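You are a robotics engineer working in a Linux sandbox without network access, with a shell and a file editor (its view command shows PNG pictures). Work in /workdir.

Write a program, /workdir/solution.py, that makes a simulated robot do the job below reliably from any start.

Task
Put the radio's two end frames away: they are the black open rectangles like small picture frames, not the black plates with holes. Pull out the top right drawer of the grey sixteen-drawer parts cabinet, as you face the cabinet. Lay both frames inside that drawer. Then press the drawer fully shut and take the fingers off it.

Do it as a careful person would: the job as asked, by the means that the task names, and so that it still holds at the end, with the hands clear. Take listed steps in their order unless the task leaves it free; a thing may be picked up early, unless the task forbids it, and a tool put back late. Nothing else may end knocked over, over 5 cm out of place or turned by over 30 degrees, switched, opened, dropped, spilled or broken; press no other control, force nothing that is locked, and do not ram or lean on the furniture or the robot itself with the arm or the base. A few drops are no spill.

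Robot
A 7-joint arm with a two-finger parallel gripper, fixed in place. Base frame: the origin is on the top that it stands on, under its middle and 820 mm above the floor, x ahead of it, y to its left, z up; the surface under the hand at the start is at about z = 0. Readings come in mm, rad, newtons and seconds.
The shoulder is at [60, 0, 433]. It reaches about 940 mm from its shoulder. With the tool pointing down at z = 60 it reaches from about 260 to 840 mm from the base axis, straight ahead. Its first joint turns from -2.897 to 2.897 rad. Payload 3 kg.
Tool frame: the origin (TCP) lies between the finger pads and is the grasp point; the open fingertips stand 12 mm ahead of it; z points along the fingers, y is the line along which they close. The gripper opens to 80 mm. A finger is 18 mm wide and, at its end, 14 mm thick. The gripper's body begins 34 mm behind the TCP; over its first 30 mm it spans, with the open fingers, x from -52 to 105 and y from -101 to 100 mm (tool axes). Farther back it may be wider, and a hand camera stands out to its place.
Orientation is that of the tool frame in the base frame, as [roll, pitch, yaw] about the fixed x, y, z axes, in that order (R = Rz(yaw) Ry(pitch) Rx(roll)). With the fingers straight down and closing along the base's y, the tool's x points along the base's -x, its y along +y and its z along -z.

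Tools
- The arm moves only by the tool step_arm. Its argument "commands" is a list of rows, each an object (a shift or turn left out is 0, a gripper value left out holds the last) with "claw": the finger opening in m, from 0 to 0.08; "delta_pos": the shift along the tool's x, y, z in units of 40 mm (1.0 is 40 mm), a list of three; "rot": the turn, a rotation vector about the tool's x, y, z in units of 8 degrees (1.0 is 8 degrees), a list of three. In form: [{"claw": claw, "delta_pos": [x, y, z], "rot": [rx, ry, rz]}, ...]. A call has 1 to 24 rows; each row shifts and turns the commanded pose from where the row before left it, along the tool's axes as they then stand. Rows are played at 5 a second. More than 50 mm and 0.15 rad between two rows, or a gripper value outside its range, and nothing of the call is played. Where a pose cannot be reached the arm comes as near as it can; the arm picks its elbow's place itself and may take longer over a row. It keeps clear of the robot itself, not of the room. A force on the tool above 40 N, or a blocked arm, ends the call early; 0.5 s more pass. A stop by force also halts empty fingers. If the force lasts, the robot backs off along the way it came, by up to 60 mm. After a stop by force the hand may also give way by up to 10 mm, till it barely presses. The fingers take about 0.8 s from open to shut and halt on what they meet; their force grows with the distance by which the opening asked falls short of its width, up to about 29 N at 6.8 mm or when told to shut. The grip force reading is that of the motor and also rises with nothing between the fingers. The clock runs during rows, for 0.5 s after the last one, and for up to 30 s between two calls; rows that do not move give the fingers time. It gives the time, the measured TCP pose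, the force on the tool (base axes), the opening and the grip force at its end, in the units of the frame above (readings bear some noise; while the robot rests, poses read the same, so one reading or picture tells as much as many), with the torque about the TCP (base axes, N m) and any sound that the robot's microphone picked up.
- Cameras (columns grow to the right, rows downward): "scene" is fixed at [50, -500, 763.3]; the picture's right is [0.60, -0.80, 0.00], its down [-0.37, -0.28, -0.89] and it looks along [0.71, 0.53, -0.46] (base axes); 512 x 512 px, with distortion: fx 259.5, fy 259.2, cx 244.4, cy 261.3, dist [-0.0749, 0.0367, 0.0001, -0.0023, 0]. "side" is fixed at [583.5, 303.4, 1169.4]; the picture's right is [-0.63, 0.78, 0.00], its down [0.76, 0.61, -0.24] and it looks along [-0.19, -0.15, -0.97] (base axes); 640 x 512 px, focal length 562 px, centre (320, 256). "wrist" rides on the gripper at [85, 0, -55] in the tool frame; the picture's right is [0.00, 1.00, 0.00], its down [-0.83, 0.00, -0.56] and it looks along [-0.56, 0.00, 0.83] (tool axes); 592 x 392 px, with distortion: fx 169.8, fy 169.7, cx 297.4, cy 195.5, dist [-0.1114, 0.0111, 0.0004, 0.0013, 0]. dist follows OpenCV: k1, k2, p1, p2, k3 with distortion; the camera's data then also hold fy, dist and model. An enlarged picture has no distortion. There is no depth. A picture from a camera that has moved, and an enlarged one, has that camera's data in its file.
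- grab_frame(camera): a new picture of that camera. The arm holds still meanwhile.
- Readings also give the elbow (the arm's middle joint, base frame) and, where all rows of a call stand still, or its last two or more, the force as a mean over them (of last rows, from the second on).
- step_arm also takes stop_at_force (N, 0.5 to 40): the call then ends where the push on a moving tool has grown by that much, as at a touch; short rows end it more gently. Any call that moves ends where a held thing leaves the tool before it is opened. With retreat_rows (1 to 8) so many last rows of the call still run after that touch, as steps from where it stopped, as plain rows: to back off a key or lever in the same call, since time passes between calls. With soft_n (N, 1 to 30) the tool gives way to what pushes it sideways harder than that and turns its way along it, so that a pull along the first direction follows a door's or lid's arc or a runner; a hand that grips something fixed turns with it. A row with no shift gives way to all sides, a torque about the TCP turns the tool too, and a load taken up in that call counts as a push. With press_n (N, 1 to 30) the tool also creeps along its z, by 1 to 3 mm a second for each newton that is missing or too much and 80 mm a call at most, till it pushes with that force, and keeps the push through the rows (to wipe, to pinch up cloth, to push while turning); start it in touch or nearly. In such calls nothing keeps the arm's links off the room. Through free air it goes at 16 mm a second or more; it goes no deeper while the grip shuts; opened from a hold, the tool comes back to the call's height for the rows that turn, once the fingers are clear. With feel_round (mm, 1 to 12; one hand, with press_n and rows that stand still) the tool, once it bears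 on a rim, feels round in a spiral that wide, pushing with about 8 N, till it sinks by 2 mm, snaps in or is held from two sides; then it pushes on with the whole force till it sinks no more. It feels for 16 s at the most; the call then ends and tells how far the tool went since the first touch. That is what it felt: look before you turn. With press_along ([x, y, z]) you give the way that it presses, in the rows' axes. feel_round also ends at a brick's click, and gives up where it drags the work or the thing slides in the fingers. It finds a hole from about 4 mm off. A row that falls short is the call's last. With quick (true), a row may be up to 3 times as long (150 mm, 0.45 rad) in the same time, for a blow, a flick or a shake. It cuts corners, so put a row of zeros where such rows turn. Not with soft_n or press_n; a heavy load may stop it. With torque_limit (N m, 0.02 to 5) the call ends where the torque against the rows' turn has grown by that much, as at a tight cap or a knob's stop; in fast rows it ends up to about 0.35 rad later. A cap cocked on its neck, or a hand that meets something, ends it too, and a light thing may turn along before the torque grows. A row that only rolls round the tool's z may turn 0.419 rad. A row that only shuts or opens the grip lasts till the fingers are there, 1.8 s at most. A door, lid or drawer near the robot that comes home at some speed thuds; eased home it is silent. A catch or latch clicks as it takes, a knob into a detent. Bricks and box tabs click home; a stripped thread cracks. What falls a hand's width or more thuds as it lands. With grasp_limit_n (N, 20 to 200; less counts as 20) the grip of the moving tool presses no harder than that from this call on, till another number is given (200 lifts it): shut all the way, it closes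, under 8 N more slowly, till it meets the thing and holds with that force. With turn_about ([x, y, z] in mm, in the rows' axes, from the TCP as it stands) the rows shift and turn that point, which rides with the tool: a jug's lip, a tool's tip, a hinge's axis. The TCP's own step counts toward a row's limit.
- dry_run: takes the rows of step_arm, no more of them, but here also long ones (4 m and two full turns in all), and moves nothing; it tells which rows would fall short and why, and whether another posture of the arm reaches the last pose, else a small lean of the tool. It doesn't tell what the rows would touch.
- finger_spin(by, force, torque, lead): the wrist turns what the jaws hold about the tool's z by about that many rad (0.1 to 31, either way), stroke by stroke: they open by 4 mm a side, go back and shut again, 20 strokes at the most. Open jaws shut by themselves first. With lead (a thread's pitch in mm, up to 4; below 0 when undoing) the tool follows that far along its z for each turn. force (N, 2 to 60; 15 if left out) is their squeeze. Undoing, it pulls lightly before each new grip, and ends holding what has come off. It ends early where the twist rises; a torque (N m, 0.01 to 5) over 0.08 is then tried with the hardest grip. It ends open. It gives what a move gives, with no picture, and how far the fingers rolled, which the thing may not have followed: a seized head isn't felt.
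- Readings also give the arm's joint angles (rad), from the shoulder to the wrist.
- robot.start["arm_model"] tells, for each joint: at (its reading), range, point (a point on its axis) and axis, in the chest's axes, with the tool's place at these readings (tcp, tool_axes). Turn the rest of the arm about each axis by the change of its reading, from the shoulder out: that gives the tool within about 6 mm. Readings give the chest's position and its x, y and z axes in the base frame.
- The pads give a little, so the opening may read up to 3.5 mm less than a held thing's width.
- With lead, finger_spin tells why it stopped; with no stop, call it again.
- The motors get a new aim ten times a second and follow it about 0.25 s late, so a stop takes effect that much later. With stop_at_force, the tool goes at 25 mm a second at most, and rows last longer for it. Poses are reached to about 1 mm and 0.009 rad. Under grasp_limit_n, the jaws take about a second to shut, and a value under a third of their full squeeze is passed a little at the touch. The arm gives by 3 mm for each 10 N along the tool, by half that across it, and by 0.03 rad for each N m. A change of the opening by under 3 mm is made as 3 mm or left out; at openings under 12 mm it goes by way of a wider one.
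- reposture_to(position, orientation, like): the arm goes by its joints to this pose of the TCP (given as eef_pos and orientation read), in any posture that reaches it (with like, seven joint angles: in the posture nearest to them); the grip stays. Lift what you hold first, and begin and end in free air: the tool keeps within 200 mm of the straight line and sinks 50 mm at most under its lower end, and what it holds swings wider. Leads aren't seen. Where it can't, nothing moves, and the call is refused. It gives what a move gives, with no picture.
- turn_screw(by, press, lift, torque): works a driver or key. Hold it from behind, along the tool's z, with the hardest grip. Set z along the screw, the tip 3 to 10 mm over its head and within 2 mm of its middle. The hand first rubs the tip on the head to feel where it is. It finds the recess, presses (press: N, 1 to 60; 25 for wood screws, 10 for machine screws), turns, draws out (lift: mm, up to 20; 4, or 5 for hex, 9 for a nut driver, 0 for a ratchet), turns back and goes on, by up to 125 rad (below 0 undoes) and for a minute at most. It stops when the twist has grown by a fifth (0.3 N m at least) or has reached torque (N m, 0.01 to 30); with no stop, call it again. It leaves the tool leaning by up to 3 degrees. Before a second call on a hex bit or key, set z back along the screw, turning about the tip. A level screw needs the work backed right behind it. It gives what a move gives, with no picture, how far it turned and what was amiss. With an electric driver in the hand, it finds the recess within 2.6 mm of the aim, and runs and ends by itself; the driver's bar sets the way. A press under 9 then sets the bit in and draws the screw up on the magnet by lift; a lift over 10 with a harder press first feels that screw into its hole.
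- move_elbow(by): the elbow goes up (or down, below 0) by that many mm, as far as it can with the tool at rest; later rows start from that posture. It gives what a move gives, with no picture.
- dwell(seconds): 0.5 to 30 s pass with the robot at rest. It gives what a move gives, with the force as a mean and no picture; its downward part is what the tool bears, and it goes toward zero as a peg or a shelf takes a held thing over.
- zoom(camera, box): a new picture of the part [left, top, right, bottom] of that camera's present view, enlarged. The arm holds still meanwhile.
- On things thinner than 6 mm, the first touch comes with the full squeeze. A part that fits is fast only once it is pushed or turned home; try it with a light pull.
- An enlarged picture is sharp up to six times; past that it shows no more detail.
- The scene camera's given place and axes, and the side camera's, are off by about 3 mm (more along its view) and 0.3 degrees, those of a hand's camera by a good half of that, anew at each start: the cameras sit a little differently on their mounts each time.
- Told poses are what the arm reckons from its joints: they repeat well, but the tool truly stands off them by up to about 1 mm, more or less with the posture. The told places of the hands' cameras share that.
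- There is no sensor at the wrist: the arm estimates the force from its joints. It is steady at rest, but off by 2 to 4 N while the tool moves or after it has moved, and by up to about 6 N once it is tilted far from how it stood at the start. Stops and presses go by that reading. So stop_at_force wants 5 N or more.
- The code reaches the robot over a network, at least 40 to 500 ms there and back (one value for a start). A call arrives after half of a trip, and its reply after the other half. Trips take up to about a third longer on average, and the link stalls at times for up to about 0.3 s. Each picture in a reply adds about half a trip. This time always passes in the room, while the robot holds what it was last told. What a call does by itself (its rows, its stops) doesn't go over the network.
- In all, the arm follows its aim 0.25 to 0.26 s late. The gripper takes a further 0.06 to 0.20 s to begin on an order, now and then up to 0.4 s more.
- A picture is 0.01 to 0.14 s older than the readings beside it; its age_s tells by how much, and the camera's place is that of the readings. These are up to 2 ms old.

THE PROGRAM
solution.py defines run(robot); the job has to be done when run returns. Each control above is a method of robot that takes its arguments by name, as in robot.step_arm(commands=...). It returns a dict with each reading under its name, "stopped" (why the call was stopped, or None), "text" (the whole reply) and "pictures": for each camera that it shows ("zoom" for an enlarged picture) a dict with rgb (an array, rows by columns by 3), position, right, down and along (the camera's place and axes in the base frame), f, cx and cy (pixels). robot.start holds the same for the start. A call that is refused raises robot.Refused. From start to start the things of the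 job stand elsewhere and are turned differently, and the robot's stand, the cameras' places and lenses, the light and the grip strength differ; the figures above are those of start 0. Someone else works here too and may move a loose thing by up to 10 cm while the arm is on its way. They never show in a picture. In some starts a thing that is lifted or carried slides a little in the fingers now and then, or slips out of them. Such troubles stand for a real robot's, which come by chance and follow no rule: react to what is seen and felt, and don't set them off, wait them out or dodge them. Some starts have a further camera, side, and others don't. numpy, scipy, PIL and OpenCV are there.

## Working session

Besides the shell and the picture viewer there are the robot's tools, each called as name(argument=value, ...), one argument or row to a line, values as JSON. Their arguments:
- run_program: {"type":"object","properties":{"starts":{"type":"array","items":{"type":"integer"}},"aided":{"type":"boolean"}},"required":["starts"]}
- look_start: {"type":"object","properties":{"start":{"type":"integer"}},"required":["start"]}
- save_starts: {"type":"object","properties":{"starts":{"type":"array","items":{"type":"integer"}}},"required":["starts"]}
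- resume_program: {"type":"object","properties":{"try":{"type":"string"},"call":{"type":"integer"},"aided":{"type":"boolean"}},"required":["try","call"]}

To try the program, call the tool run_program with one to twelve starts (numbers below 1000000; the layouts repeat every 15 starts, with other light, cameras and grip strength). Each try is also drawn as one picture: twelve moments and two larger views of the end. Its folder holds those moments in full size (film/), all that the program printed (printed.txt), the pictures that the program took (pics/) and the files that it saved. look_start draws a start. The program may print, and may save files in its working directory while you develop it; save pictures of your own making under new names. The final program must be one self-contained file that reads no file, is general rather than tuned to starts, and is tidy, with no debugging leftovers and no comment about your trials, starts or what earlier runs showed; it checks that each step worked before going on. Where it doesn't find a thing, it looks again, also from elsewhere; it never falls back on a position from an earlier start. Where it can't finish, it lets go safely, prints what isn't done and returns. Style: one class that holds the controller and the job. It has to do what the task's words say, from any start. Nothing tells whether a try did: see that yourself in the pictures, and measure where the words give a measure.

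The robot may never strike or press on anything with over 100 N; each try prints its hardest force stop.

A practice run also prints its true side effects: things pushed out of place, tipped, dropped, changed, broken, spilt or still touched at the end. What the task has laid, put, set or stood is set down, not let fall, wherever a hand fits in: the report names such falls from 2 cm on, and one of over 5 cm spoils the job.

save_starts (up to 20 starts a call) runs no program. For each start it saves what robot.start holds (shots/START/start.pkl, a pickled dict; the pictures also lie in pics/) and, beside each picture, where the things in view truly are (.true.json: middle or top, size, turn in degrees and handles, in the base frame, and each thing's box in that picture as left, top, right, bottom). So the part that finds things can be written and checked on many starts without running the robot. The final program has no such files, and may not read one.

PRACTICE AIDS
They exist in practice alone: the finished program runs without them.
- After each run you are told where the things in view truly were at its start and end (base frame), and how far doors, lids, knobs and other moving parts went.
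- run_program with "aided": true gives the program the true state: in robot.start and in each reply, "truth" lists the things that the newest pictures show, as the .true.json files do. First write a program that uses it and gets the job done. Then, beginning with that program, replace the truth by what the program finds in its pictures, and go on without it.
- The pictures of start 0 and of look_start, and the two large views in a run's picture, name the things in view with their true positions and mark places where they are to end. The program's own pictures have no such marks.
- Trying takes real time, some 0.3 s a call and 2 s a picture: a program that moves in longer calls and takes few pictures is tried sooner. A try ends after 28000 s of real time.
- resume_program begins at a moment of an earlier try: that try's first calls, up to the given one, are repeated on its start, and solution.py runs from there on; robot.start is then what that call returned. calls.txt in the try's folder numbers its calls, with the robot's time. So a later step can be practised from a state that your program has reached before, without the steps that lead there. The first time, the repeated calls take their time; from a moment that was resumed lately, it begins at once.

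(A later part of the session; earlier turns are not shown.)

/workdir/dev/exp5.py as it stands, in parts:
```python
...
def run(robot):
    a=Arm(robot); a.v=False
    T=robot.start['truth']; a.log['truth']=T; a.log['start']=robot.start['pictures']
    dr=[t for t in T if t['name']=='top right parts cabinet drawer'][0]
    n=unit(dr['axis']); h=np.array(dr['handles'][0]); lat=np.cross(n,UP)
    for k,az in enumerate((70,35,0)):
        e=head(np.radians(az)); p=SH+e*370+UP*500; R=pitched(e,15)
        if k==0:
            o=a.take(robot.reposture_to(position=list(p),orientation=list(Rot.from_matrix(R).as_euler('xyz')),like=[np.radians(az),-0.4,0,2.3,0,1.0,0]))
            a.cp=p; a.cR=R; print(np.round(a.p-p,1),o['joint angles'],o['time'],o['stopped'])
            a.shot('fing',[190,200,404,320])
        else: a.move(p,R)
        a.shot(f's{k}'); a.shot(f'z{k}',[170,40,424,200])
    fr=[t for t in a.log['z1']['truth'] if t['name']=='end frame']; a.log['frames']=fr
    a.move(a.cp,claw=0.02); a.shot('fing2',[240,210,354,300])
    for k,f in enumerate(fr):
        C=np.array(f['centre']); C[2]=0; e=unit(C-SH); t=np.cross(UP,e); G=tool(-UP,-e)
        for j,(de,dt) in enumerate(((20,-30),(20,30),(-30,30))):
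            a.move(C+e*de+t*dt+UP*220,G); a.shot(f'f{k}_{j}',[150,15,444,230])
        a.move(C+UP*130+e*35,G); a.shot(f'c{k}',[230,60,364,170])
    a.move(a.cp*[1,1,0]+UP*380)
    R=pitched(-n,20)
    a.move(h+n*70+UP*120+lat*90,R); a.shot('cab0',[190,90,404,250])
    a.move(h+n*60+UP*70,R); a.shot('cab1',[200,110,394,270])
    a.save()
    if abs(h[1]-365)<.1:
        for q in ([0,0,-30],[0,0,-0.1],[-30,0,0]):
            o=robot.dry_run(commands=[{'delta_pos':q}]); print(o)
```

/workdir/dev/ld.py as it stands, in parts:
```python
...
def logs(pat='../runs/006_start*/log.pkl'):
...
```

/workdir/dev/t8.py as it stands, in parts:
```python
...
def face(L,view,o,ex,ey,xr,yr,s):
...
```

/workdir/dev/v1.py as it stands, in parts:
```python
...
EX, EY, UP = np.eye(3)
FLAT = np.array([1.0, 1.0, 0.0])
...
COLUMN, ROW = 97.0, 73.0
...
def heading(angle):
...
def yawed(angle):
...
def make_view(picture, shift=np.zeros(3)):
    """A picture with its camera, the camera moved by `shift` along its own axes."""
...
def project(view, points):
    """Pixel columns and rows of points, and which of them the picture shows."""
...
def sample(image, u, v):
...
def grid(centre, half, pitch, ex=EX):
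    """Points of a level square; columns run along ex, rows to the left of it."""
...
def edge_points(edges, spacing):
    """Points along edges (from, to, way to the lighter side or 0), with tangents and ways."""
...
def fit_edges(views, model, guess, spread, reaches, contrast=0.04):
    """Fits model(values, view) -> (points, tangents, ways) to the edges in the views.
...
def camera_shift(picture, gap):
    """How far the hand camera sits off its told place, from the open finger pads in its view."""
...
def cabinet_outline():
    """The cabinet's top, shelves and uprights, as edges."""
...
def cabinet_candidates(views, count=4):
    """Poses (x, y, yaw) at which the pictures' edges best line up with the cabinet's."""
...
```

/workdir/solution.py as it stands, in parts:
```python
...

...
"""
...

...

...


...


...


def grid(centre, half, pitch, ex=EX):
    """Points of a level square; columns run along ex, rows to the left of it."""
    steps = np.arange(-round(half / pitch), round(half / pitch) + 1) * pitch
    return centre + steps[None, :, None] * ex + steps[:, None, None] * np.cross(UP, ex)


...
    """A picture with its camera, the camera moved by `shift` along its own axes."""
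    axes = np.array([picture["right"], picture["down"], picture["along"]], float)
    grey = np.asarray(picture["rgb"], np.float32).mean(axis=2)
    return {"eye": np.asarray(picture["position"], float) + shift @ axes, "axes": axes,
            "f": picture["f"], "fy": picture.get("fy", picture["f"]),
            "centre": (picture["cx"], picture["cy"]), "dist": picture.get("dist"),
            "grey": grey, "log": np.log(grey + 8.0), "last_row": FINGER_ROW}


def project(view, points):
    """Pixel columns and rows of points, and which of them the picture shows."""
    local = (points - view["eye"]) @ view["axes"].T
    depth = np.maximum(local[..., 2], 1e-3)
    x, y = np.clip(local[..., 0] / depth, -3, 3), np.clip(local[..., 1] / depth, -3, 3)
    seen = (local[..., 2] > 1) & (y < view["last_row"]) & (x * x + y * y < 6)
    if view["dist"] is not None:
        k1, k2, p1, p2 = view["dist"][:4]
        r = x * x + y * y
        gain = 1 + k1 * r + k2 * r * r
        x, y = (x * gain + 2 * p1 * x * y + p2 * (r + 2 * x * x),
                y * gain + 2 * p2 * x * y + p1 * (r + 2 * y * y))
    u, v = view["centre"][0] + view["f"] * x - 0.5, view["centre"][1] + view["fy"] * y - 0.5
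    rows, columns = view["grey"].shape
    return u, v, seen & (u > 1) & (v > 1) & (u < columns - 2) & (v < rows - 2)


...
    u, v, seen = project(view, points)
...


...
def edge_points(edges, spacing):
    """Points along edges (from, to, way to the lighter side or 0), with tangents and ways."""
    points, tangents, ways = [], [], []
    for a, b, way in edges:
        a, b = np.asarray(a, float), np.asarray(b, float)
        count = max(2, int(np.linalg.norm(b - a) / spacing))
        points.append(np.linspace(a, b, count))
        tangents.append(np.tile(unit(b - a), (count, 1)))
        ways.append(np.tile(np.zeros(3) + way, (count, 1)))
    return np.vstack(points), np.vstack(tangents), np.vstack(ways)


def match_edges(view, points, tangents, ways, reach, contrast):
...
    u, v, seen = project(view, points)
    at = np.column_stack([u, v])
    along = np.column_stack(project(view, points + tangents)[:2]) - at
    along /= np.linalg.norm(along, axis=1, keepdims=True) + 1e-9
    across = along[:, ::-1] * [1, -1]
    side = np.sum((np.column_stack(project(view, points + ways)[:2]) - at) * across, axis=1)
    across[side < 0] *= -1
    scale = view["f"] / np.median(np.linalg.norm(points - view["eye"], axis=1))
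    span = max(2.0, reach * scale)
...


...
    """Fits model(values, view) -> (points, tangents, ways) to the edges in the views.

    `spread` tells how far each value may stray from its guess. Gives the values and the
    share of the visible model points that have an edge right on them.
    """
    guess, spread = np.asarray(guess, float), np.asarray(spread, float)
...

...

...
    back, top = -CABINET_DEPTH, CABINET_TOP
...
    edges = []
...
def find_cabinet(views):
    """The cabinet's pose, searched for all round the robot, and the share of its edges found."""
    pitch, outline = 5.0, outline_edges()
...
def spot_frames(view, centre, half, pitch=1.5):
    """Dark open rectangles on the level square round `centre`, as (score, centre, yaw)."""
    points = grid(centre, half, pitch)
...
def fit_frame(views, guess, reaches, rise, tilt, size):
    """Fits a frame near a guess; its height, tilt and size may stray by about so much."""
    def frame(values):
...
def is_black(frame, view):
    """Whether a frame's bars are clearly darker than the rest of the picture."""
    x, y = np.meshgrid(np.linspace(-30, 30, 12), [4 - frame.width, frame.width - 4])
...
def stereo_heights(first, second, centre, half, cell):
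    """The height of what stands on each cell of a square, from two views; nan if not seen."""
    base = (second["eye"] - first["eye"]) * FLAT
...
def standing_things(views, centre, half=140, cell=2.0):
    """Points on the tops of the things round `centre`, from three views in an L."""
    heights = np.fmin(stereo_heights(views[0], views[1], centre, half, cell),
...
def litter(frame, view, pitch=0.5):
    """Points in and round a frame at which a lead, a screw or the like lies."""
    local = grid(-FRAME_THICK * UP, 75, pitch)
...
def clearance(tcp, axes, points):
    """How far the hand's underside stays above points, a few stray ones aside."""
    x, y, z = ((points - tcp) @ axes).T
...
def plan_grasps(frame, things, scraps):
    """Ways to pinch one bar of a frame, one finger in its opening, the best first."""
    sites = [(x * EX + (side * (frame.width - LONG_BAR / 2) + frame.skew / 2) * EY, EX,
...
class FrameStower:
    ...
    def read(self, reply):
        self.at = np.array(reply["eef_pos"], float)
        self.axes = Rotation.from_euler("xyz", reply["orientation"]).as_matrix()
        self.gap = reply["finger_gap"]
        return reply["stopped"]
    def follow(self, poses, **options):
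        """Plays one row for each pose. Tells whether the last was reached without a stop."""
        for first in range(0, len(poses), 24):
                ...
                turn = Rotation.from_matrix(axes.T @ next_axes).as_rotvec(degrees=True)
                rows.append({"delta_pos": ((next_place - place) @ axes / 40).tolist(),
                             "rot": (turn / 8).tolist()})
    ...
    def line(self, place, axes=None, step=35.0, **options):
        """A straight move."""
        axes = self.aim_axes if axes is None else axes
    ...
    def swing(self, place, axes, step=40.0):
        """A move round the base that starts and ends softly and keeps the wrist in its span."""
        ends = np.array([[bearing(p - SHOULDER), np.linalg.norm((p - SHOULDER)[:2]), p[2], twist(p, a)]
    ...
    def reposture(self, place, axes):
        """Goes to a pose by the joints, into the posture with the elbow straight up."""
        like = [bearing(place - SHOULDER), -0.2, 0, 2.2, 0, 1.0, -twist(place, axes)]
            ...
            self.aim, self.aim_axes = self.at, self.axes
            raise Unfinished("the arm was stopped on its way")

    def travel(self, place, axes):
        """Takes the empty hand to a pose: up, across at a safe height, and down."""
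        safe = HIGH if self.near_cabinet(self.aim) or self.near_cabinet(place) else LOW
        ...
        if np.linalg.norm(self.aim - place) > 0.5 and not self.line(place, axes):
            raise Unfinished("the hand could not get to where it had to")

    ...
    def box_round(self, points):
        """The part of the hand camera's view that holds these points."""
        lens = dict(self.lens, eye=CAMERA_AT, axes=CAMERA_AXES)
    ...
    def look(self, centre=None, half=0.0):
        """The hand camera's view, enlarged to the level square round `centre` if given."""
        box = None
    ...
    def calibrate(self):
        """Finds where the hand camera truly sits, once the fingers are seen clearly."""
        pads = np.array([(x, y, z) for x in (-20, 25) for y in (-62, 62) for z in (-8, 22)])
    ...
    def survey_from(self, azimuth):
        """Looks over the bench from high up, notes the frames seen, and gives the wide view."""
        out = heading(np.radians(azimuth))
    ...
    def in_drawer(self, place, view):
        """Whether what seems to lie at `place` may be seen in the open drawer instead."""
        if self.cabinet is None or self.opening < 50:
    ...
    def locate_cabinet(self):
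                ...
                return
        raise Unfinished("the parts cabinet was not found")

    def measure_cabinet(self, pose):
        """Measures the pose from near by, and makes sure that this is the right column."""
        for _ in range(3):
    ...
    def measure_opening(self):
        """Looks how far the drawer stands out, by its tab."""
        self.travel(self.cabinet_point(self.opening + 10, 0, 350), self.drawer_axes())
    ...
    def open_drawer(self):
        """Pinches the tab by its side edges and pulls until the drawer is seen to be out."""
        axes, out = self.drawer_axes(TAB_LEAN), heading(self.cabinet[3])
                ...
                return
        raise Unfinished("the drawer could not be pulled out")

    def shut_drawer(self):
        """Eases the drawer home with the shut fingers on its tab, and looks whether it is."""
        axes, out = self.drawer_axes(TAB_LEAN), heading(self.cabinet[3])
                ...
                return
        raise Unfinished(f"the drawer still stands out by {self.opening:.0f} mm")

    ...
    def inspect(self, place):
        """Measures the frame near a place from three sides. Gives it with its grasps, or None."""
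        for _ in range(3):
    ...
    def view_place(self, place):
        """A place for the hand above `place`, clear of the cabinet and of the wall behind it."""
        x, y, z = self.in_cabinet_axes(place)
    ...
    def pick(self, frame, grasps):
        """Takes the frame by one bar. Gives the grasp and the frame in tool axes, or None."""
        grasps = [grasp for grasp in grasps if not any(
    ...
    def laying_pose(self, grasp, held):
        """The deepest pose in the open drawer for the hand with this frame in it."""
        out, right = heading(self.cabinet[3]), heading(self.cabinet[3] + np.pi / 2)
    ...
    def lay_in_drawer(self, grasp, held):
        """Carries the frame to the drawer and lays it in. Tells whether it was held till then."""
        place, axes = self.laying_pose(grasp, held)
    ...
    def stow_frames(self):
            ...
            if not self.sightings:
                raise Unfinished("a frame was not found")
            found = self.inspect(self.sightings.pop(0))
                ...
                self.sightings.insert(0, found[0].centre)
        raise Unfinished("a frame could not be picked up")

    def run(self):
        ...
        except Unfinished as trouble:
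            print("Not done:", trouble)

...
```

View /workdir/dev/m.png

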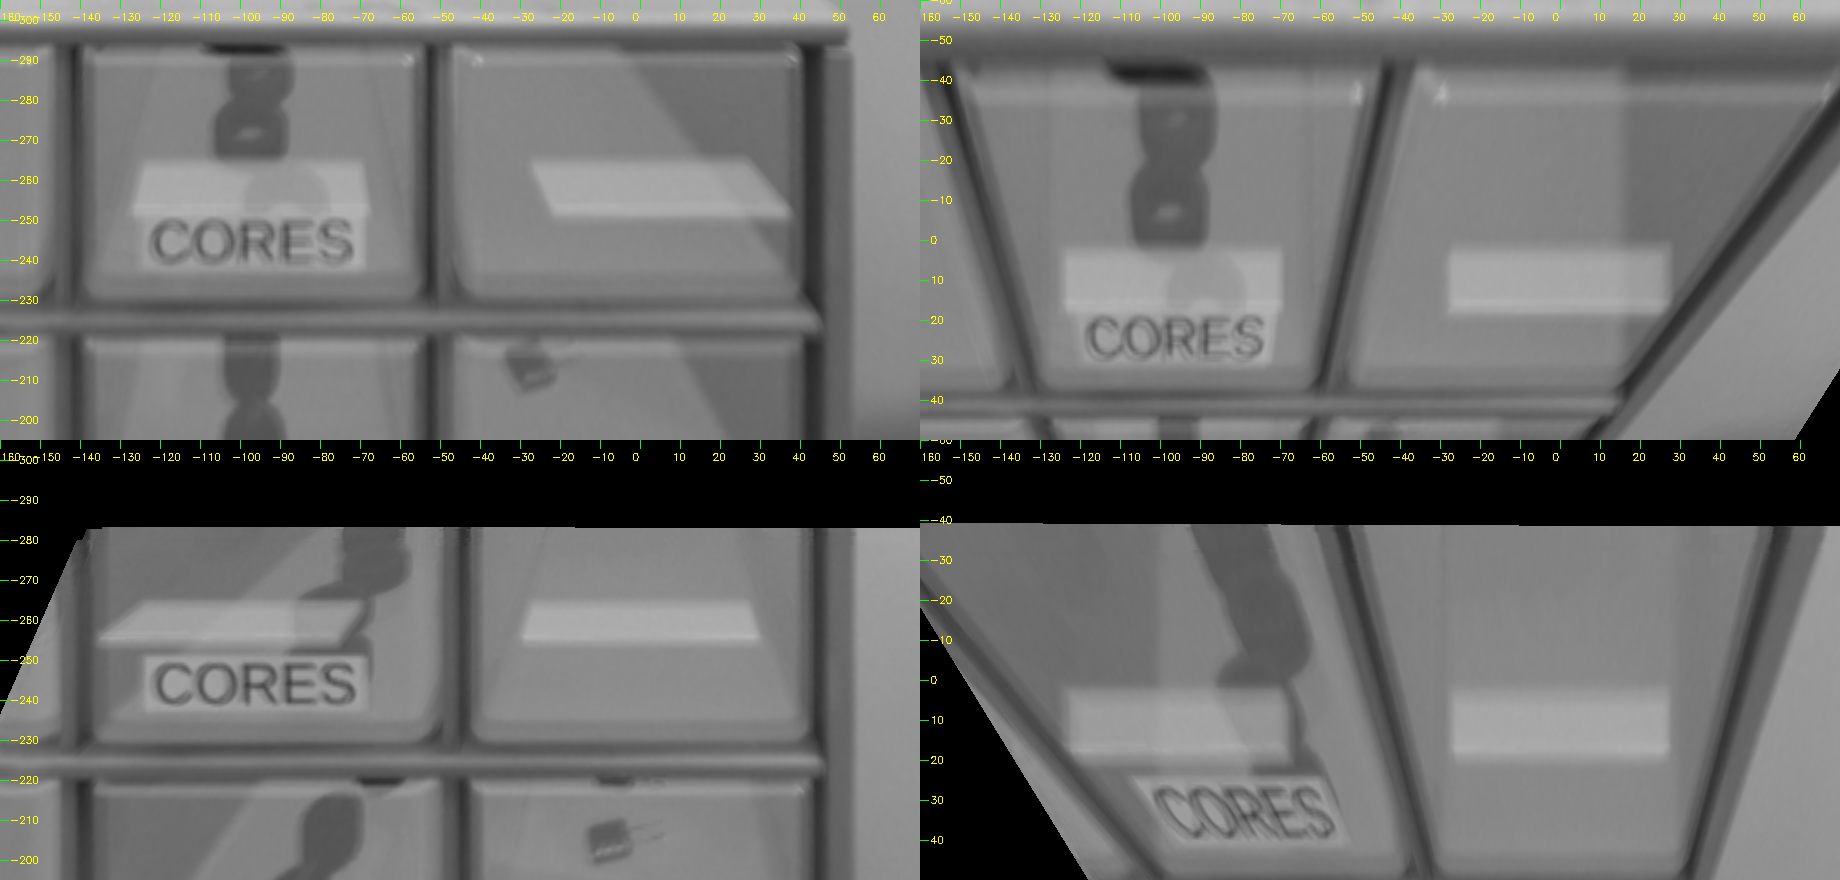

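```bash
cd /workdir/dev; cat > v2.py <<'EOF'
from v1 import *

DRAWER_HALF, DRAWER_FLOOR, DRAWER_RIM = 43.0, 231.0, 290.0
TAB_HALF, TAB_BACK, TAB_FRONT, TAB_LOW, TAB_HIGH = 27.5, 2.0, 17.0, 262.0, 265.0


def tab_edges(y, drop):
    low, high = TAB_LOW - drop, TAB_HIGH - drop
    edges = [((TAB_BACK, y - 22, high), (TAB_BACK, y + 22, high), EX),
             ((TAB_FRONT, y - 22, low), (TAB_FRONT, y + 22, low), -EX)]
    for side in (-1, 1):
        at, middle = y + side * TAB_HALF, (low + high) / 2
        edges.append(((TAB_BACK + 3, at, middle), (TAB_FRONT - 2, at, middle), -side * EY))
    return edges


def front_edges(columns, rows):
    """The edges of drawer fronts and their tabs, counted from the top right."""
    edges = []
    for y in -COLUMN * np.array(columns):
        for drop in ROW * np.array(rows):
            low, high = DRAWER_FLOOR - drop, DRAWER_RIM - drop
            edges += tab_edges(y, drop)
            edges += [((0, y + side * DRAWER_HALF, low + 6), (0, y + side * DRAWER_HALF, high - 6),
                       -side * EY) for side in (-1, 1)]
    return edges


def fit_cabinet(views, edges, pose, spread, reaches):
    """Fits the cabinet's pose (x, y, z, yaw); gives it with the share of edges found."""
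    points, tangents, ways = edge_points(edges, 4.0)

    def model(values, _):
        turn = yawed(values[3]).T
        return points @ turn + values[:3], tangents @ turn, ways @ turn

    return fit_edges(views, model, pose, spread, reaches)


def frame_scores(view_list, centre, half, height, pitch=1.5):
    """For each place on a level square: how well a dark, open rectangle fits, and its yaw."""
    points = grid(centre * FLAT + height * UP, half, pitch)
    size = points.shape[0]
    tops = []
    for view in view_list:
        u, v, seen = project(view, points)
        tops.append(np.where(seen, sample(view["log"], u, v), np.nan).astype(np.float32))
    best, best_yaw = np.full((size, size), -1, np.float32), np.zeros((size, size), np.float32)
    return points


def find_frames(view, centre, half, height, pitch=1.5):
    """Dark open rectangles lying level at that height, as (score, centre, yaw), best first."""
    points = grid(centre * FLAT + height * UP, half, pitch)
    size, middle = points.shape[0], points.shape[0] // 2
    u, v, seen = project(view, points)
    top = sample(view["log"], u, v)
    pad = round(52 / pitch)
    usable = cv2.erode(seen.astype(np.uint8), np.ones((pad, pad), np.uint8))
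    peaks = []
    for yaw in np.radians(np.arange(0, 180, 5.0)):
        turn = cv2.getRotationMatrix2D((middle, middle), np.degrees(yaw), 1)
        turned = cv2.warpAffine(top, turn, (size, size), borderMode=cv2.BORDER_REPLICATE)
        long_bar, end_bar = (np.pad(cv2.blur(turned, (round(x / pitch) | 1, round(y / pitch) | 1)),
                                    pad, mode="edge") for x, y in ((19, 4), (4, 19)))

        def at(image, x, y):
            row, column = pad + round(y / pitch), pad + round(x / pitch)
            return image[row:row + size, column:column + size]

        strips = [[at(long_bar, x, side * y) for y in (19, 6, 29)]
                  for side in (-1, 1) for x in (-21, 0, 21)]
        strips += [[at(end_bar, side * x, 0) for x in (39, 27, 49)] for side in (-1, 1)]
        inner = np.clip([inside - bar for bar, inside, _ in strips], -0.5, 0.5)
        outer = np.clip([outside - bar for bar, _, outside in strips], -0.5, 0.5)
        score = (inner.mean(axis=0) + outer.mean(axis=0) + inner.min(axis=0)) / 1.5
        score[cv2.warpAffine(usable, turn, (size, size), flags=cv2.INTER_NEAREST) == 0] = -1
        tips = (score == cv2.dilate(score, np.ones((9, 9), np.uint8))) & (score > 0.25)
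        for row, column in np.argwhere(tips):
            offset = yawed(yaw) @ np.array([column - middle, row - middle, 0]) * pitch
            peaks.append((float(score[row, column]), points[middle, middle] + offset, yaw))
    found = []
    for peak in sorted(peaks, key=lambda peak: -peak[0]):
        if all(np.linalg.norm(peak[1] - other[1]) > 25 for other in found):
            found.append(peak)
    return found
EOF
cat > t9.py <<'EOF'
from v2 import *; from ld import *; import time
np.set_printoptions(precision=1,suppress=True,linewidth=200)
full=front_edges(range(4),range(4))+cabinet_outline()[0]
for L in logs():
    s=camera_shift(L['fing'],L['fing']['gap'])[0]
    V=[make_view(L[k],s) for k in ('s0','s1','s2')]
    T=np.insert(L['cab'],2,0); Rt=yawed(T[3])
    def err(p): return np.r_[Rt.T@(p-T)[:3],(p-T)[3]*57.3]
    t=time.time(); r=[]
    for p,sc in cabinet_candidates(V,5):
        q,sh=fit_cabinet(V,full,np.insert(p,2,0),[15,15,2,.05],(14,8,5)); r.append((sh,q))
    print(L['name'],round(time.time()-t,1),*[f'{sh:.2f}{err(q).round()}' for sh,q in r])
    q=max(r,key=lambda x:x[0])[1]
    W=[make_view(L[k],s) for k in ('cab0','cab1')]
    q,sh=fit_cabinet(W,front_edges(range(3),range(2)),q,[8,8,3,.03],(8,4,2.5))
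    print('    fine',err(q),round(sh,2),[round(fit_cabinet(W[1:],front_edges([c],range(2)),q,[.1,.1,.1,.001],(4,))[1],2) for c in (-1,0,1)])
    for k in ('z0','z1','z2'):
        v=make_view(L[k],s); t=time.time(); c=L[k]['tcp']*1.25
        f=find_frames(v,c,450,6)
        print('   ',k,round(time.time()-t,1),*[f"{sc:.2f}({min(np.linalg.norm((p-x['centre'])[:2]) for x in L['frames']):.0f})" for sc,p,y in f[:6]])
EOF
python3 t9.py
```

```text
006_start20 3.8 0.58[-1.  0. -1. -0.] 0.46[ -0. -95.   1.  -0.] 0.18[-357.    7.   -5.   97.] 0.44[-1. 97. -1. -0.] 0.21[  -5. -189.   -4.  -10.]
    fine [-0.1 -1.3 -0.2 -0.2] 0.76 [np.float64(0.29), np.float64(0.92), np.float64(0.73)]
    z0 0.5 0.88(597) 0.55(461) 0.53(629) 0.49(621) 0.49(591) 0.37(319)
    z1 0.5 1.00(7) 0.81(222) 0.61(602) 0.59(224) 0.58(448) 0.56(632)
    z2 0.5 1.00(4) 1.00(2) 0.65(237) 0.56(461) 0.52(252) 0.51(228)
006_start22 3.3 0.59[ 1.  3.  1. -0.] 0.21[-162.   63.   -4.  -49.] 0.18[-86. 130.  -4. -49.] 0.48[  1. -92.   1.  -0.] 0.49[  1. 100.  -0.  -0.]
    fine [-1.4 -0.7 -0.7  0.3] 0.73 [np.float64(0.28), np.float64(0.86), np.float64(0.65)]
    z0 0.5 1.00(3) 0.70(211) 0.65(224) 0.61(450) 0.59(553) 0.58(620)
    z1 0.5 1.00(1) 0.84(1) 0.68(241) 0.65(252) 0.63(453) 0.51(229)
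    z2 0.5 1.00(2) 0.92(3) 0.66(455) 0.60(520) 0.59(587) 0.54(487)
006_start23 3.3 0.61[ 0.  5. -1. -0.] 0.50[  1. -90.  -0.  -0.] 0.26[-159.   68.    2.  -52.] 0.21[-98. 115. -13. -52.] 0.12[-151.   74.   -5.  -49.]
    fine [-1.3  0.8 -0.6  0. ] 0.8 [np.float64(0.31), np.float64(0.91), np.float64(0.7)]
    z0 0.5 0.75(205) 0.66(227) 0.65(445) 0.64(620) 0.63(599) 0.59(242)
    z1 0.5 1.00(3) 0.95(2) 0.76(247) 0.66(247) 0.54(226) 0.52(47)
    z2 0.5 1.00(4) 0.84(3) 0.77(399) 0.66(424) 0.61(46) 0.60(517)
006_start25 3.2 0.53[-1.  4. -0. -0.] 0.24[-174.   57.    2.  -45.] 0.24[-105.  124.    1.  -46.] 0.44[ -1. -92.  -0.  -0.] 0.43[  1. 102.  -0.  -0.]
    fine [-1.4 -0.   0.3  0. ] 0.79 [np.float64(0.32), np.float64(0.92), np.float64(0.67)]
    z0 0.5 1.00(5) 1.00(2) 0.78(200) 0.64(517) 0.64(603) 0.60(443)
    z1 0.5 1.00(3) 0.98(3) 0.78(476) 0.76(218) 0.64(497) 0.52(215)
    z2 0.5 1.00(6) 1.00(5) 0.81(480) 0.61(589) 0.57(519) 0.54(490)
006_start26 3.3 0.59[-1.  5.  1. -0.] 0.11[-143.   77.   -3.  -54.] 0.48[ -1. -91.   1.  -0.] 0.13[-112.  105.    0.  -51.] 0.34[   1. -339.   -7.  -29.]
    fine [-1.3 -0.5  0.5 -0.1] 0.77 [np.float64(0.27), np.float64(0.99), np.float64(0.73)]
    z0 0.5 0.71(218) 0.65(217) 0.61(620) 0.57(627) 0.50(505) 0.47(550)
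    z1 0.5 1.00(3) 0.72(2) 0.65(248) 0.64(221) 0.47(224) 0.46(224)
    z2 0.5 1.00(2) 0.80(3) 0.60(450) 0.51(525) 0.49(473) 0.48(592)
006_start29 3.4 0.53[ 0.  5.  0. -0.] 0.44[  2. 102.  -0.  -1.] 0.43[  0. -91.   0.  -0.] 0.18[-357.   12.   -6.   97.] 0.20[-251.   24.   -3.   97.]
    fine [-1.2  1.  -0.5  0.1] 0.74 [np.float64(0.27), np.float64(0.91), np.float64(0.76)]
    z0 0.5 0.88(554) 0.55(451) 0.48(606) 0.47(578) 0.45(577) 0.40(270)
    z1 0.5 0.99(2) 0.76(218) 0.58(558) 0.57(203) 0.56(442) 0.55(433)
    z2 0.5 1.00(3) 0.97(3) 0.60(244) 0.60(214) 0.53(401) 0.45(222)
006_start33 3.1 0.24[-103.  133.   -8.  -42.] 0.28[-168.   61.    9.  -42.] 0.51[-2.  5.  1. -0.] 0.30[286. 646.   2.   1.] 0.29[-168.   61.    9.  -42.]
    fine [-1.4  0.6 -0.2 -0.2] 0.75 [np.float64(0.29), np.float64(0.94), np.float64(0.73)]
    z0 0.5 1.00(2) 1.00(3) 0.69(199) 0.62(239) 0.59(445) 0.59(424)
    z1 0.4 1.00(4) 1.00(4) 0.81(212) 0.69(481) 0.67(499) 0.53(228)
    z2 0.5 0.68(482) 0.67(586) 0.53(522) 0.41(491) 0.39(220) 0.38(545)
006_start36 3.3 0.60[ 2.  4.  2. -0.] 0.47[  2. -91.   2.  -0.] 0.24[-157.   68.   -1.  -52.] 0.22[-111.  103.   -4.  -52.] 0.22[ 46. -41.  -1. -10.]
    fine [-0.6  0.6 -1.  -0.2] 0.78 [np.float64(0.34), np.float64(0.89), np.float64(0.65)]
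    z0 0.5 1.00(5) 0.74(222) 0.64(623) 0.61(228) 0.61(561) 0.53(466)
    z1 0.5 1.00(2) 0.84(1) 0.70(250) 0.59(227) 0.51(422) 0.47(221)
    z2 0.5 1.00(1) 0.88(1) 0.68(428) 0.66(518) 0.61(455) 0.47(582)
```

```bash
cd /workdir/dev; cat > v3.py <<'EOF'
from v2 import *
FRAME_THICK=5.0
def frame_axes(values):
    return Rotation.from_euler("xyz", [values[4], values[5], values[3]]).as_matrix()

def frame_edges(values, view):
    """The outline that a frame shows to a view: a wall facing the camera ends at its foot."""
    axes = frame_axes(values)
    length, width, skew, lb, eb = values[6:11]
    eye = (view["eye"] - values[:3]) @ axes
    points, tangents, ways = [], [], []
    for side in (-1, 1):
        for way, along, distance, span in (
                (side * EY, EX, width, 36), (-side * EY, EX, lb - width - side * skew, 27),
                (side * EX, EY, length, 16), (-side * EX, EY, eb - length, 7)):
            foot = -FRAME_THICK * (eye @ way > distance)
            steps = np.linspace(-span, span, span // 2 + 4)
            points.append(way * distance + foot * UP + steps[:, None] * along)
            tangents.append(np.tile(along, (len(steps), 1)))
            ways.append(np.tile(way, (len(steps), 1)))
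    return (np.vstack(points) @ axes.T + values[:3], np.vstack(tangents) @ axes.T,
            np.vstack(ways) @ axes.T)

def fit_frame(views, centre, yaw, dz=8, free=.01, reaches=(6, 3, 1.5)):
    return fit_edges(views, frame_edges, [*centre, yaw, 0, 0, 42.5, 23, 0, 9.15,7.4],
                     [6, 6, dz, 0.15, 0.08, 0.08, 0.7, 1.0, 2.0, free,free], reaches, contrast=0.15)
EOF
cat > t10.py <<'EOF'
from v3 import *; from ld import *; import time
np.set_printoptions(precision=1,suppress=True,linewidth=200)
tiles=[]
for L in logs():
    s=camera_shift(L['fing'],L['fing']['gap'])[0]
    for k,f in enumerate(L['frames']):
        V=[make_view(L[f'f{k}_{j}'],s) for j in range(3)]+[make_view(L[f'c{k}'],s)]
        c=find_frames(V[0],np.array(f['centre'])+[10,20,0],120,6)
        p=min(c,key=lambda x:np.linalg.norm(x[1]-f['centre']))
        t=time.time(); q,sh=fit_frame(V,p[1],p[2],free=1)
        print(L['name'],[round(x[0],2) for x in c[:3]],round(p[0],2),'err',q[:3]-f['centre']-[0,0,2.5],round((np.degrees(q[3])-f['yaw']+90)%180-90,1),np.degrees(q[4:6]),f['tilt'],q[6:],round(sh,2),round(time.time()-t,1))
    for k in ('z0','z1','z2'):
        v=make_view(L[k],s)
        for sc,p,y in find_frames(v,L[k]['tcp']*1.25,450,6)[:4]:
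            if sc<.66: continue
            q,sh=fit_frame([v],p,y,dz=.5,reaches=(6,4,2.5))
            u,w,_=project(v,grid(p,60,1,heading(y))[20:-20]); im=sample(L[k]['rgb'][:,:,::-1].copy(),u,w); im=cv2.convertScaleAbs(im,alpha=1.4)
            cv2.putText(im,f'{sc:.2f} {sh:.2f}',(2,10),0,.4,(0,255,255),1); tiles.append((sc,im))
tiles=[t for _,t in sorted(tiles,key=lambda x:-x[0])]
while len(tiles)%12: tiles.append(tiles[0]*0)
cv2.imwrite('m.png',np.vstack([np.hstack(tiles[k:k+12]) for k in range(0,len(tiles),12)]))
EOF
python3 t10.py
```

```text
006_start20 [1.0, 0.35, 0.33] 1.0 err [ 0.1  0.8 -0.3] -0.2 [ 0.6 -0.1] 0 [43.  23.9  2.   9.4  7. ] 0.99 0.3
006_start20 [0.98, 0.38, 0.31] 0.98 err [ 0.4  1.  -1.7] 0.4 [ 0.9 -0.3] 0 [42.2 22.3 -2.2  9.4  7. ] 1.0 0.3
006_start22 [1.0, 0.36, 0.33] 1.0 err [-0.1  1.  -0.6] -0.0 [ 0.8 -0.3] 0 [43.1 23.9  2.   9.4  7.1] 0.99 0.2
006_start22 [0.89, 0.36, 0.33] 0.89 err [ 0.5  0.8 -1.2] 0.4 [-0.4  3.6] 4 [42.3 22.2 -2.1  9.5  6.9] 0.96 0.3
006_start23 [1.0, 0.51, 0.35] 1.0 err [ 1.  -0.5  0.4] -0.1 [ 0.9 -0.1] 0 [43.  23.9  2.   9.5  7.1] 1.0 0.3
006_start23 [0.84, 0.54, 0.37] 0.84 err [ 1.1  0.3 -0.2] -0.1 [-0.7  2.8] 3 [42.1 22.2 -2.1  9.6  7. ] 1.0 0.2
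006_start25 [1.0, 1.0, 0.36] 1.0 err [0.6 1.3 0.8] 0.1 [ 1.3 -0.3] 0 [43.  23.9  2.   9.5  7.2] 1.0 0.3
006_start25 [0.96, 0.5, 0.38] 0.96 err [ 1.3  1.7 -0.4] 0.4 [-0.7  0.8] 0 [42.4 22.3 -2.2  9.6  7. ] 1.0 0.3
006_start26 [1.0, 0.62, 0.34] 1.0 err [0.2 0.  0.4] -0.2 [1.  0.4] 0 [42.9 23.8  2.   9.3  7. ] 0.98 0.3
006_start26 [0.64, 0.3, 0.28] 0.64 err [0.7 0.3 0.2] -0.1 [-4.2 -1.5] 4 [42.2 22.2  2.2  9.6  7.2] 0.92 0.3
006_start29 [1.0, 0.44, 0.33] 1.0 err [-0.1 -0.6 -0.2] -0.0 [1.3 0. ] 0 [43.  23.9  2.   9.3  7. ] 0.99 0.3
006_start29 [0.92, 0.34, 0.34] 0.92 err [-0.1 -0.4  0.3] 0.3 [2.1 0.9] 0 [41.8 22.2 -2.2  9.1  6.9] 0.99 0.3
006_start33 [1.0, 0.36, 0.35] 1.0 err [1.6 0.7 0.4] -0.1 [ 1.  -0.5] 0 [42.9 23.9  2.   9.3  7.1] 0.96 0.3
006_start33 [0.99, 0.45, 0.36] 0.99 err [ 1.5  0.7 -0.2] -0.4 [ 1.9 -0.2] 0 [42.  22.2  2.   9.1  7.1] 0.99 0.2
006_start36 [1.0, 0.38, 0.35] 1.0 err [-1.2  0.5 -0.8] -0.2 [ 0.2 -0.3] 0 [43.1 23.8  1.9  9.4  7.1] 0.99 0.3
006_start36 [0.82, 0.36, 0.34] 0.82 err [-1.3  0.5  0. ] -0.4 [-1.6  2.3] 3 [41.9 22.1 -2.1  9.4  7.1] 0.96 0.3
```

View /workdir/dev/m.png

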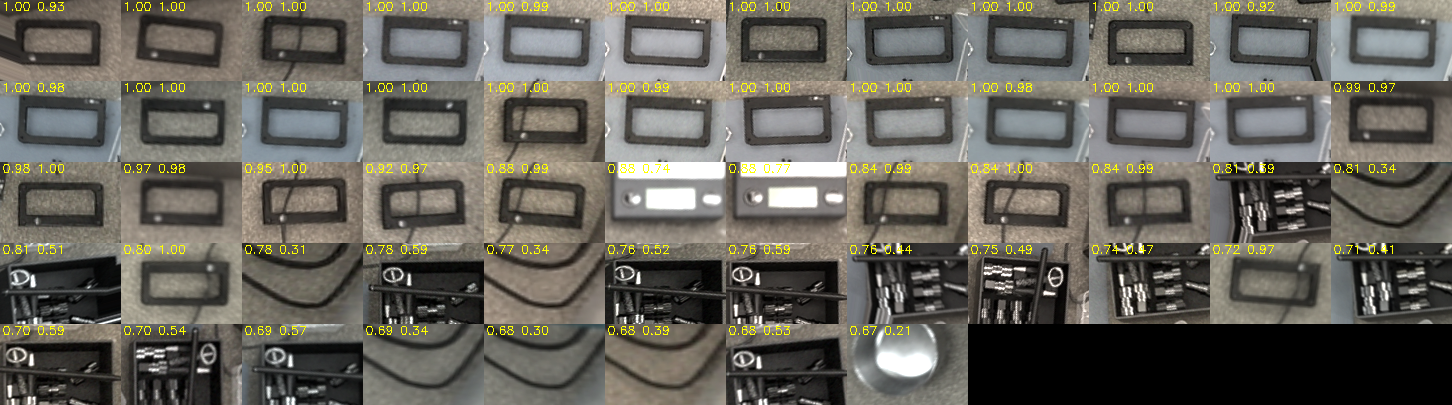

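```bash
cd /workdir; cat > dev/main.py <<'EOF'
"""Puts the radio's two end frames into the top right drawer of the parts cabinet.

Everything is found with the hand camera. Lengths are in mm, angles in rad.
"""
from collections import namedtuple

import cv2
import numpy as np
from scipy.optimize import least_squares
from scipy.spatial.transform import Rotation

EX, EY, UP = np.eye(3)
FLAT = np.array([1.0, 1.0, 0.0])

# The arm.
SHOULDER = np.array([60.0, 0.0, 0.0])
TWIST_RANGE = (-1.95, 3.3)     # of the hand about the vertical, 0 with its camera to the base
SURVEY_RADIUS, SURVEY_HEIGHT = 370.0, 500.0
HIGH, LOW = 345.0, 150.0       # heights at which the hand clears the cabinet, and the bench's things

# The hand, in tool axes.
CAMERA_AT = np.array([85.0, 0.0, -55.0])
CAMERA_AXES = np.array([[0, 1, 0], [-0.8268, 0, -0.5625], [-0.5625, 0, 0.8268]])
FINGER_ROW = 0.21              # the fingers fill the camera's view below this slope
FINGERTIP, PALM = 12.0, -34.5
FINGER_HALF, TIP_THICK, ROOT_THICK = 9.0, 14.5, 26.0
PAD_THICK, PAD_CORNER = 9.4, 10.4
# Its underside, as (least x, greatest x, half length in y, z).
UNDERSIDE = ((-11, 11, 30, -8), (-11, 11, 37, -22), (-22, 22, 100, PALM), (-30, 30, 103, -44),
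             (-53, -30, 20, -44), (30, 72, 8, -66), (72, 106, 18, -48), (-55, 55, 103, -100))

# The cabinet: x out of its front, y to the right as one faces it, the origin on the bench
# under the middle of the right column.
COLUMN, ROW = 97.0, 73.0
CABINET_RIGHT, CABINET_LEFT, CABINET_TOP, CABINET_DEPTH = 52.5, -343.5, 299.0, 156.0
DRAWER_HALF, DRAWER_FLOOR, DRAWER_RIM, DRAWER_INNER_FRONT = 43.0, 231.0, 290.0, -2.5
TAB_HALF, TAB_BACK, TAB_FRONT, TAB_LOW, TAB_HIGH = 27.5, 2.0, 17.0, 262.0, 265.0
TAB_LEAN = np.radians(20)      # of the fingers towards the cabinet, at the tab
PULL = 122.0

# An end frame: x along it, z out of its upper face. One long bar is wider than the other.
FRAME_THICK, LONG_BAR, END_BAR = 5.0, 9.4, 7.1
FRAME_COUNT = 2

Frame = namedtuple("Frame", "centre axes length width skew")   # half length, half width
Grasp = namedtuple("Grasp", "cost bar axes width at_end")      # bar: middle of its upper face


class Unfinished(Exception):
    """A step has failed and cannot be made good."""


# ---------------------------------------------------------------- geometry and cameras

def unit(v):
    return np.asarray(v, float) / np.linalg.norm(v)


def heading(angle):
    return np.array([np.cos(angle), np.sin(angle), 0.0])


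def bearing(v):
    return np.arctan2(v[1], v[0])


def turned(rotation_vector):
    return Rotation.from_rotvec(rotation_vector).as_matrix()


def tool_axes(camera_side, lean=0.0):
    """Fingers down, the camera towards `camera_side`, the fingertips leaning away from it."""
    x = unit(camera_side * FLAT)
    return np.column_stack([x, np.cross(-UP, x), -UP]) @ turned(-lean * EY)


def twist(place, axes):
    """How far the wrist is turned with the tool there, within the span of its joint."""
    angle = bearing(axes[:, 0]) - bearing(SHOULDER - place)
    lowest = np.mean(TWIST_RANGE) - np.pi
    return (angle - lowest) % (2 * np.pi) + lowest


def grid(centre, half, pitch, ex=EX):
    """Points of a level square; columns run along ex, rows to the left of it."""
    steps = np.arange(-round(half / pitch), round(half / pitch) + 1) * pitch
    return centre + steps[None, :, None] * ex + steps[:, None, None] * np.cross(UP, ex)


def make_view(picture, shift):
    """A picture with its camera, the camera moved by `shift` along its own axes."""
    axes = np.array([picture["right"], picture["down"], picture["along"]], float)
    grey = np.asarray(picture["rgb"], np.float32).mean(axis=2)
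    return {"eye": np.asarray(picture["position"], float) + shift @ axes, "axes": axes,
            "f": picture["f"], "fy": picture.get("fy", picture["f"]),
            "centre": (picture["cx"], picture["cy"]), "dist": picture.get("dist"),
            "grey": grey, "log": np.log(grey + 8.0), "last_row": FINGER_ROW}


def project(view, points):
    """Pixel columns and rows of points, and which of them the picture shows."""
    local = (points - view["eye"]) @ view["axes"].T
    depth = np.maximum(local[..., 2], 1e-3)
    x, y = np.clip(local[..., 0] / depth, -3, 3), np.clip(local[..., 1] / depth, -3, 3)
    seen = (local[..., 2] > 1) & (y < view["last_row"]) & (x * x + y * y < 6)
    if view["dist"] is not None:
        k1, k2, p1, p2 = view["dist"][:4]
        r = x * x + y * y
        gain = 1 + k1 * r + k2 * r * r
        x, y = (x * gain + 2 * p1 * x * y + p2 * (r + 2 * x * x),
                y * gain + 2 * p2 * x * y + p1 * (r + 2 * y * y))
    u, v = view["centre"][0] + view["f"] * x - 0.5, view["centre"][1] + view["fy"] * y - 0.5
    rows, columns = view["grey"].shape
    return u, v, seen & (u > 1) & (v > 1) & (u < columns - 2) & (v < rows - 2)


def sample(image, u, v):
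    return cv2.remap(image, u.astype(np.float32), v.astype(np.float32), cv2.INTER_LINEAR,
                     borderMode=cv2.BORDER_REPLICATE)


def shades(view, points):
    """The logarithm of the brightness at a grid of points, and which of them are seen."""
    u, v, seen = project(view, points)
    return sample(view["log"], u, v), seen


# ---------------------------------------------------------------- fitting shapes to edges

def edge_points(edges, spacing):
    """Points along edges (from, to, way to the lighter side or 0), with tangents and ways."""
    points, tangents, ways = [], [], []
    for a, b, way in edges:
        a, b = np.asarray(a, float), np.asarray(b, float)
        count = max(2, int(np.linalg.norm(b - a) / spacing))
        points.append(np.linspace(a, b, count))
        tangents.append(np.tile(unit(b - a), (count, 1)))
        ways.append(np.tile(np.zeros(3) + way, (count, 1)))
    return np.vstack(points), np.vstack(tangents), np.vstack(ways)


def match_edges(view, points, tangents, ways, reach, contrast):
    """Looks within `reach` across each edge point for the step in brightness there."""
    u, v, seen = project(view, points)
    at = np.column_stack([u, v])
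    along = np.column_stack(project(view, points + tangents)[:2]) - at
    along /= np.linalg.norm(along, axis=1, keepdims=True) + 1e-9
    across = along[:, ::-1] * [1, -1]
    side = np.sum((np.column_stack(project(view, points + ways)[:2]) - at) * across, axis=1)
    across[side < 0] *= -1
    scale = view["f"] / np.median(np.linalg.norm(points - view["eye"], axis=1))
    span = max(2.0, reach * scale)
    offsets = np.arange(-span - 1, span + 1.01, 0.5)
    line = at[:, None] + offsets[None, :, None] * across[:, None]
    profile = np.mean([sample(view["grey"], *np.moveaxis(line + k * along[:, None], 2, 0))
                       for k in (-2, -1, 0, 1, 2)], axis=0)
    rise = profile[:, 4:] - profile[:, :-4]
    rise = np.where(ways.any(axis=1)[:, None], rise, np.abs(rise))
    rows = np.arange(len(points))
    peak = 1 + np.argmax(rise[:, 1:-1], axis=1)
    before, best, after = rise[rows, peak - 1], rise[rows, peak], rise[rows, peak + 1]
    nudge = np.clip((after - before) / np.maximum(2 * (2 * best - before - after), 1e-6), -1, 1)
    found = at + (offsets[peak + 2] + 0.5 * nudge)[:, None] * across
    strong = seen & (best > contrast * (profile[rows, peak + 2] + 8))
    return found, across / scale, strong, seen


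def fit_edges(views, model, guess, spread, reaches, contrast):
    """Fits model(values, view) -> (points, tangents, ways) to the edges in the views.

    `spread` tells how far each value may stray from its guess. Gives the values and the
    share of the visible model points that have an edge right on them.
    """
    guess, spread = np.asarray(guess, float), np.asarray(spread, float)
    values = guess.copy()

    def gaps(trial):
        parts = []
        for view, (found, across, strong, _) in zip(views, matches):
            at = np.column_stack(project(view, model(trial, view)[0])[:2])
            parts.append(np.sum((at - found) * across, axis=1)[strong])
        return np.concatenate(parts)

    def residuals(trial, reach):
        gap = gaps(trial) / (reach / 4)
        return np.concatenate([np.sign(gap) * np.sqrt(np.log1p(gap * gap)),
                               (trial - guess) / spread])

    for reach in reaches:
        matches = [match_edges(view, *model(values, view), reach, contrast) for view in views]
        values = least_squares(residuals, values, x_scale=spread, max_nfev=15, args=(reach,)).x
    visible = sum(match[3].sum() for match in matches)
    return values, np.sum(np.abs(gaps(values)) < reaches[-1] / 2) / max(visible, 20)


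def fit_camera_shift(picture, gap):
    """How far the hand camera sits off its told place, from the finger pads in its view."""
    view = dict(make_view(picture, np.zeros(3)), eye=CAMERA_AT, axes=CAMERA_AXES, last_row=np.inf)
    edges = []
    for side in (-1, 1):
        inner, outer = side * (gap / 2 + 2), side * (gap / 2 + PAD_THICK)
        edges += [((FINGER_HALF, outer, -3), (FINGER_HALF, outer, 7), side * EY),
                  ((FINGER_HALF, inner, PAD_CORNER), (FINGER_HALF, outer - side, PAD_CORNER), UP)]
    points, tangents, ways = edge_points(edges, 0.5)
    return fit_edges([view], lambda shift, _: (points - shift @ CAMERA_AXES, tangents, ways),
                     np.zeros(3), [3, 3, 3], (6, 3, 1.2), 0.15)


# ---------------------------------------------------------------- the cabinet

def outline_edges():
    """The level edges of the cabinet's top and shelves."""
    back, top = -CABINET_DEPTH, CABINET_TOP
    edges = [((x, CABINET_LEFT, z), (x, CABINET_RIGHT, z), 0)
             for x, z in [(back, top), (0, top)] + [(0, 5 + k * ROW) for k in range(4)]]
    return edges + [((0, y, top), (back, y, top), 0) for y in (CABINET_LEFT, CABINET_RIGHT)]


def tab_edges(y=0.0, drop=0.0):
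    """The outline of a drawer's tab, which looks lighter than what is round it."""
    low, high = TAB_LOW - drop, TAB_HIGH - drop
    edges = [((TAB_BACK, y - 22, high), (TAB_BACK, y + 22, high), EX),
             ((TAB_FRONT, y - 22, low), (TAB_FRONT, y + 22, low), -EX)]
    for side in (-1, 1):
        at, middle = y + side * TAB_HALF, (low + high) / 2
        edges.append(((TAB_BACK + 3, at, middle), (TAB_FRONT - 2, at, middle), -side * EY))
    return edges


def front_edges(columns, rows):
    """The edges of drawer fronts and their tabs, counted from the top right."""
    edges = []
    for y in -COLUMN * np.array(columns):
        for drop in ROW * np.array(rows):
            low, high = DRAWER_FLOOR - drop + 6, DRAWER_RIM - drop - 6
            edges += tab_edges(y, drop)
            edges += [((0, y + side * DRAWER_HALF, low), (0, y + side * DRAWER_HALF, high),
                       -side * EY) for side in (-1, 1)]
    return edges


def fit_cabinet(views, edges, pose, spread, reaches, spacing=4.0):
    """Fits the pose (x, y, z, yaw) of cabinet edges; gives it with the share of them found."""
    points, tangents, ways = edge_points(edges, spacing)

    def model(values, _):
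        turn = turned(values[3] * UP).T
        return points @ turn + values[:3], tangents @ turn, ways @ turn

    return fit_edges(views, model, pose, spread, reaches, 0.04)


def edge_maps(views, floor, heights):
    """Over a floor grid: the way that level edges run at each height, and upright edges."""
    level = {z: np.zeros(floor.shape[:2], np.complex64) for z in heights}
    upright = np.zeros(floor.shape[:2], np.float32)
    upright_heights = np.arange(25, CABINET_TOP - 20, 25)
    for view in views:
        slope_v, slope_u = np.gradient(cv2.GaussianBlur(view["log"], (0, 0), 1.0))
        for z in [*heights, *upright_heights]:
            u, v, seen = project(view, floor + z * UP)
            slope = sample(slope_u, u, v) + 1j * sample(slope_v, u, v)
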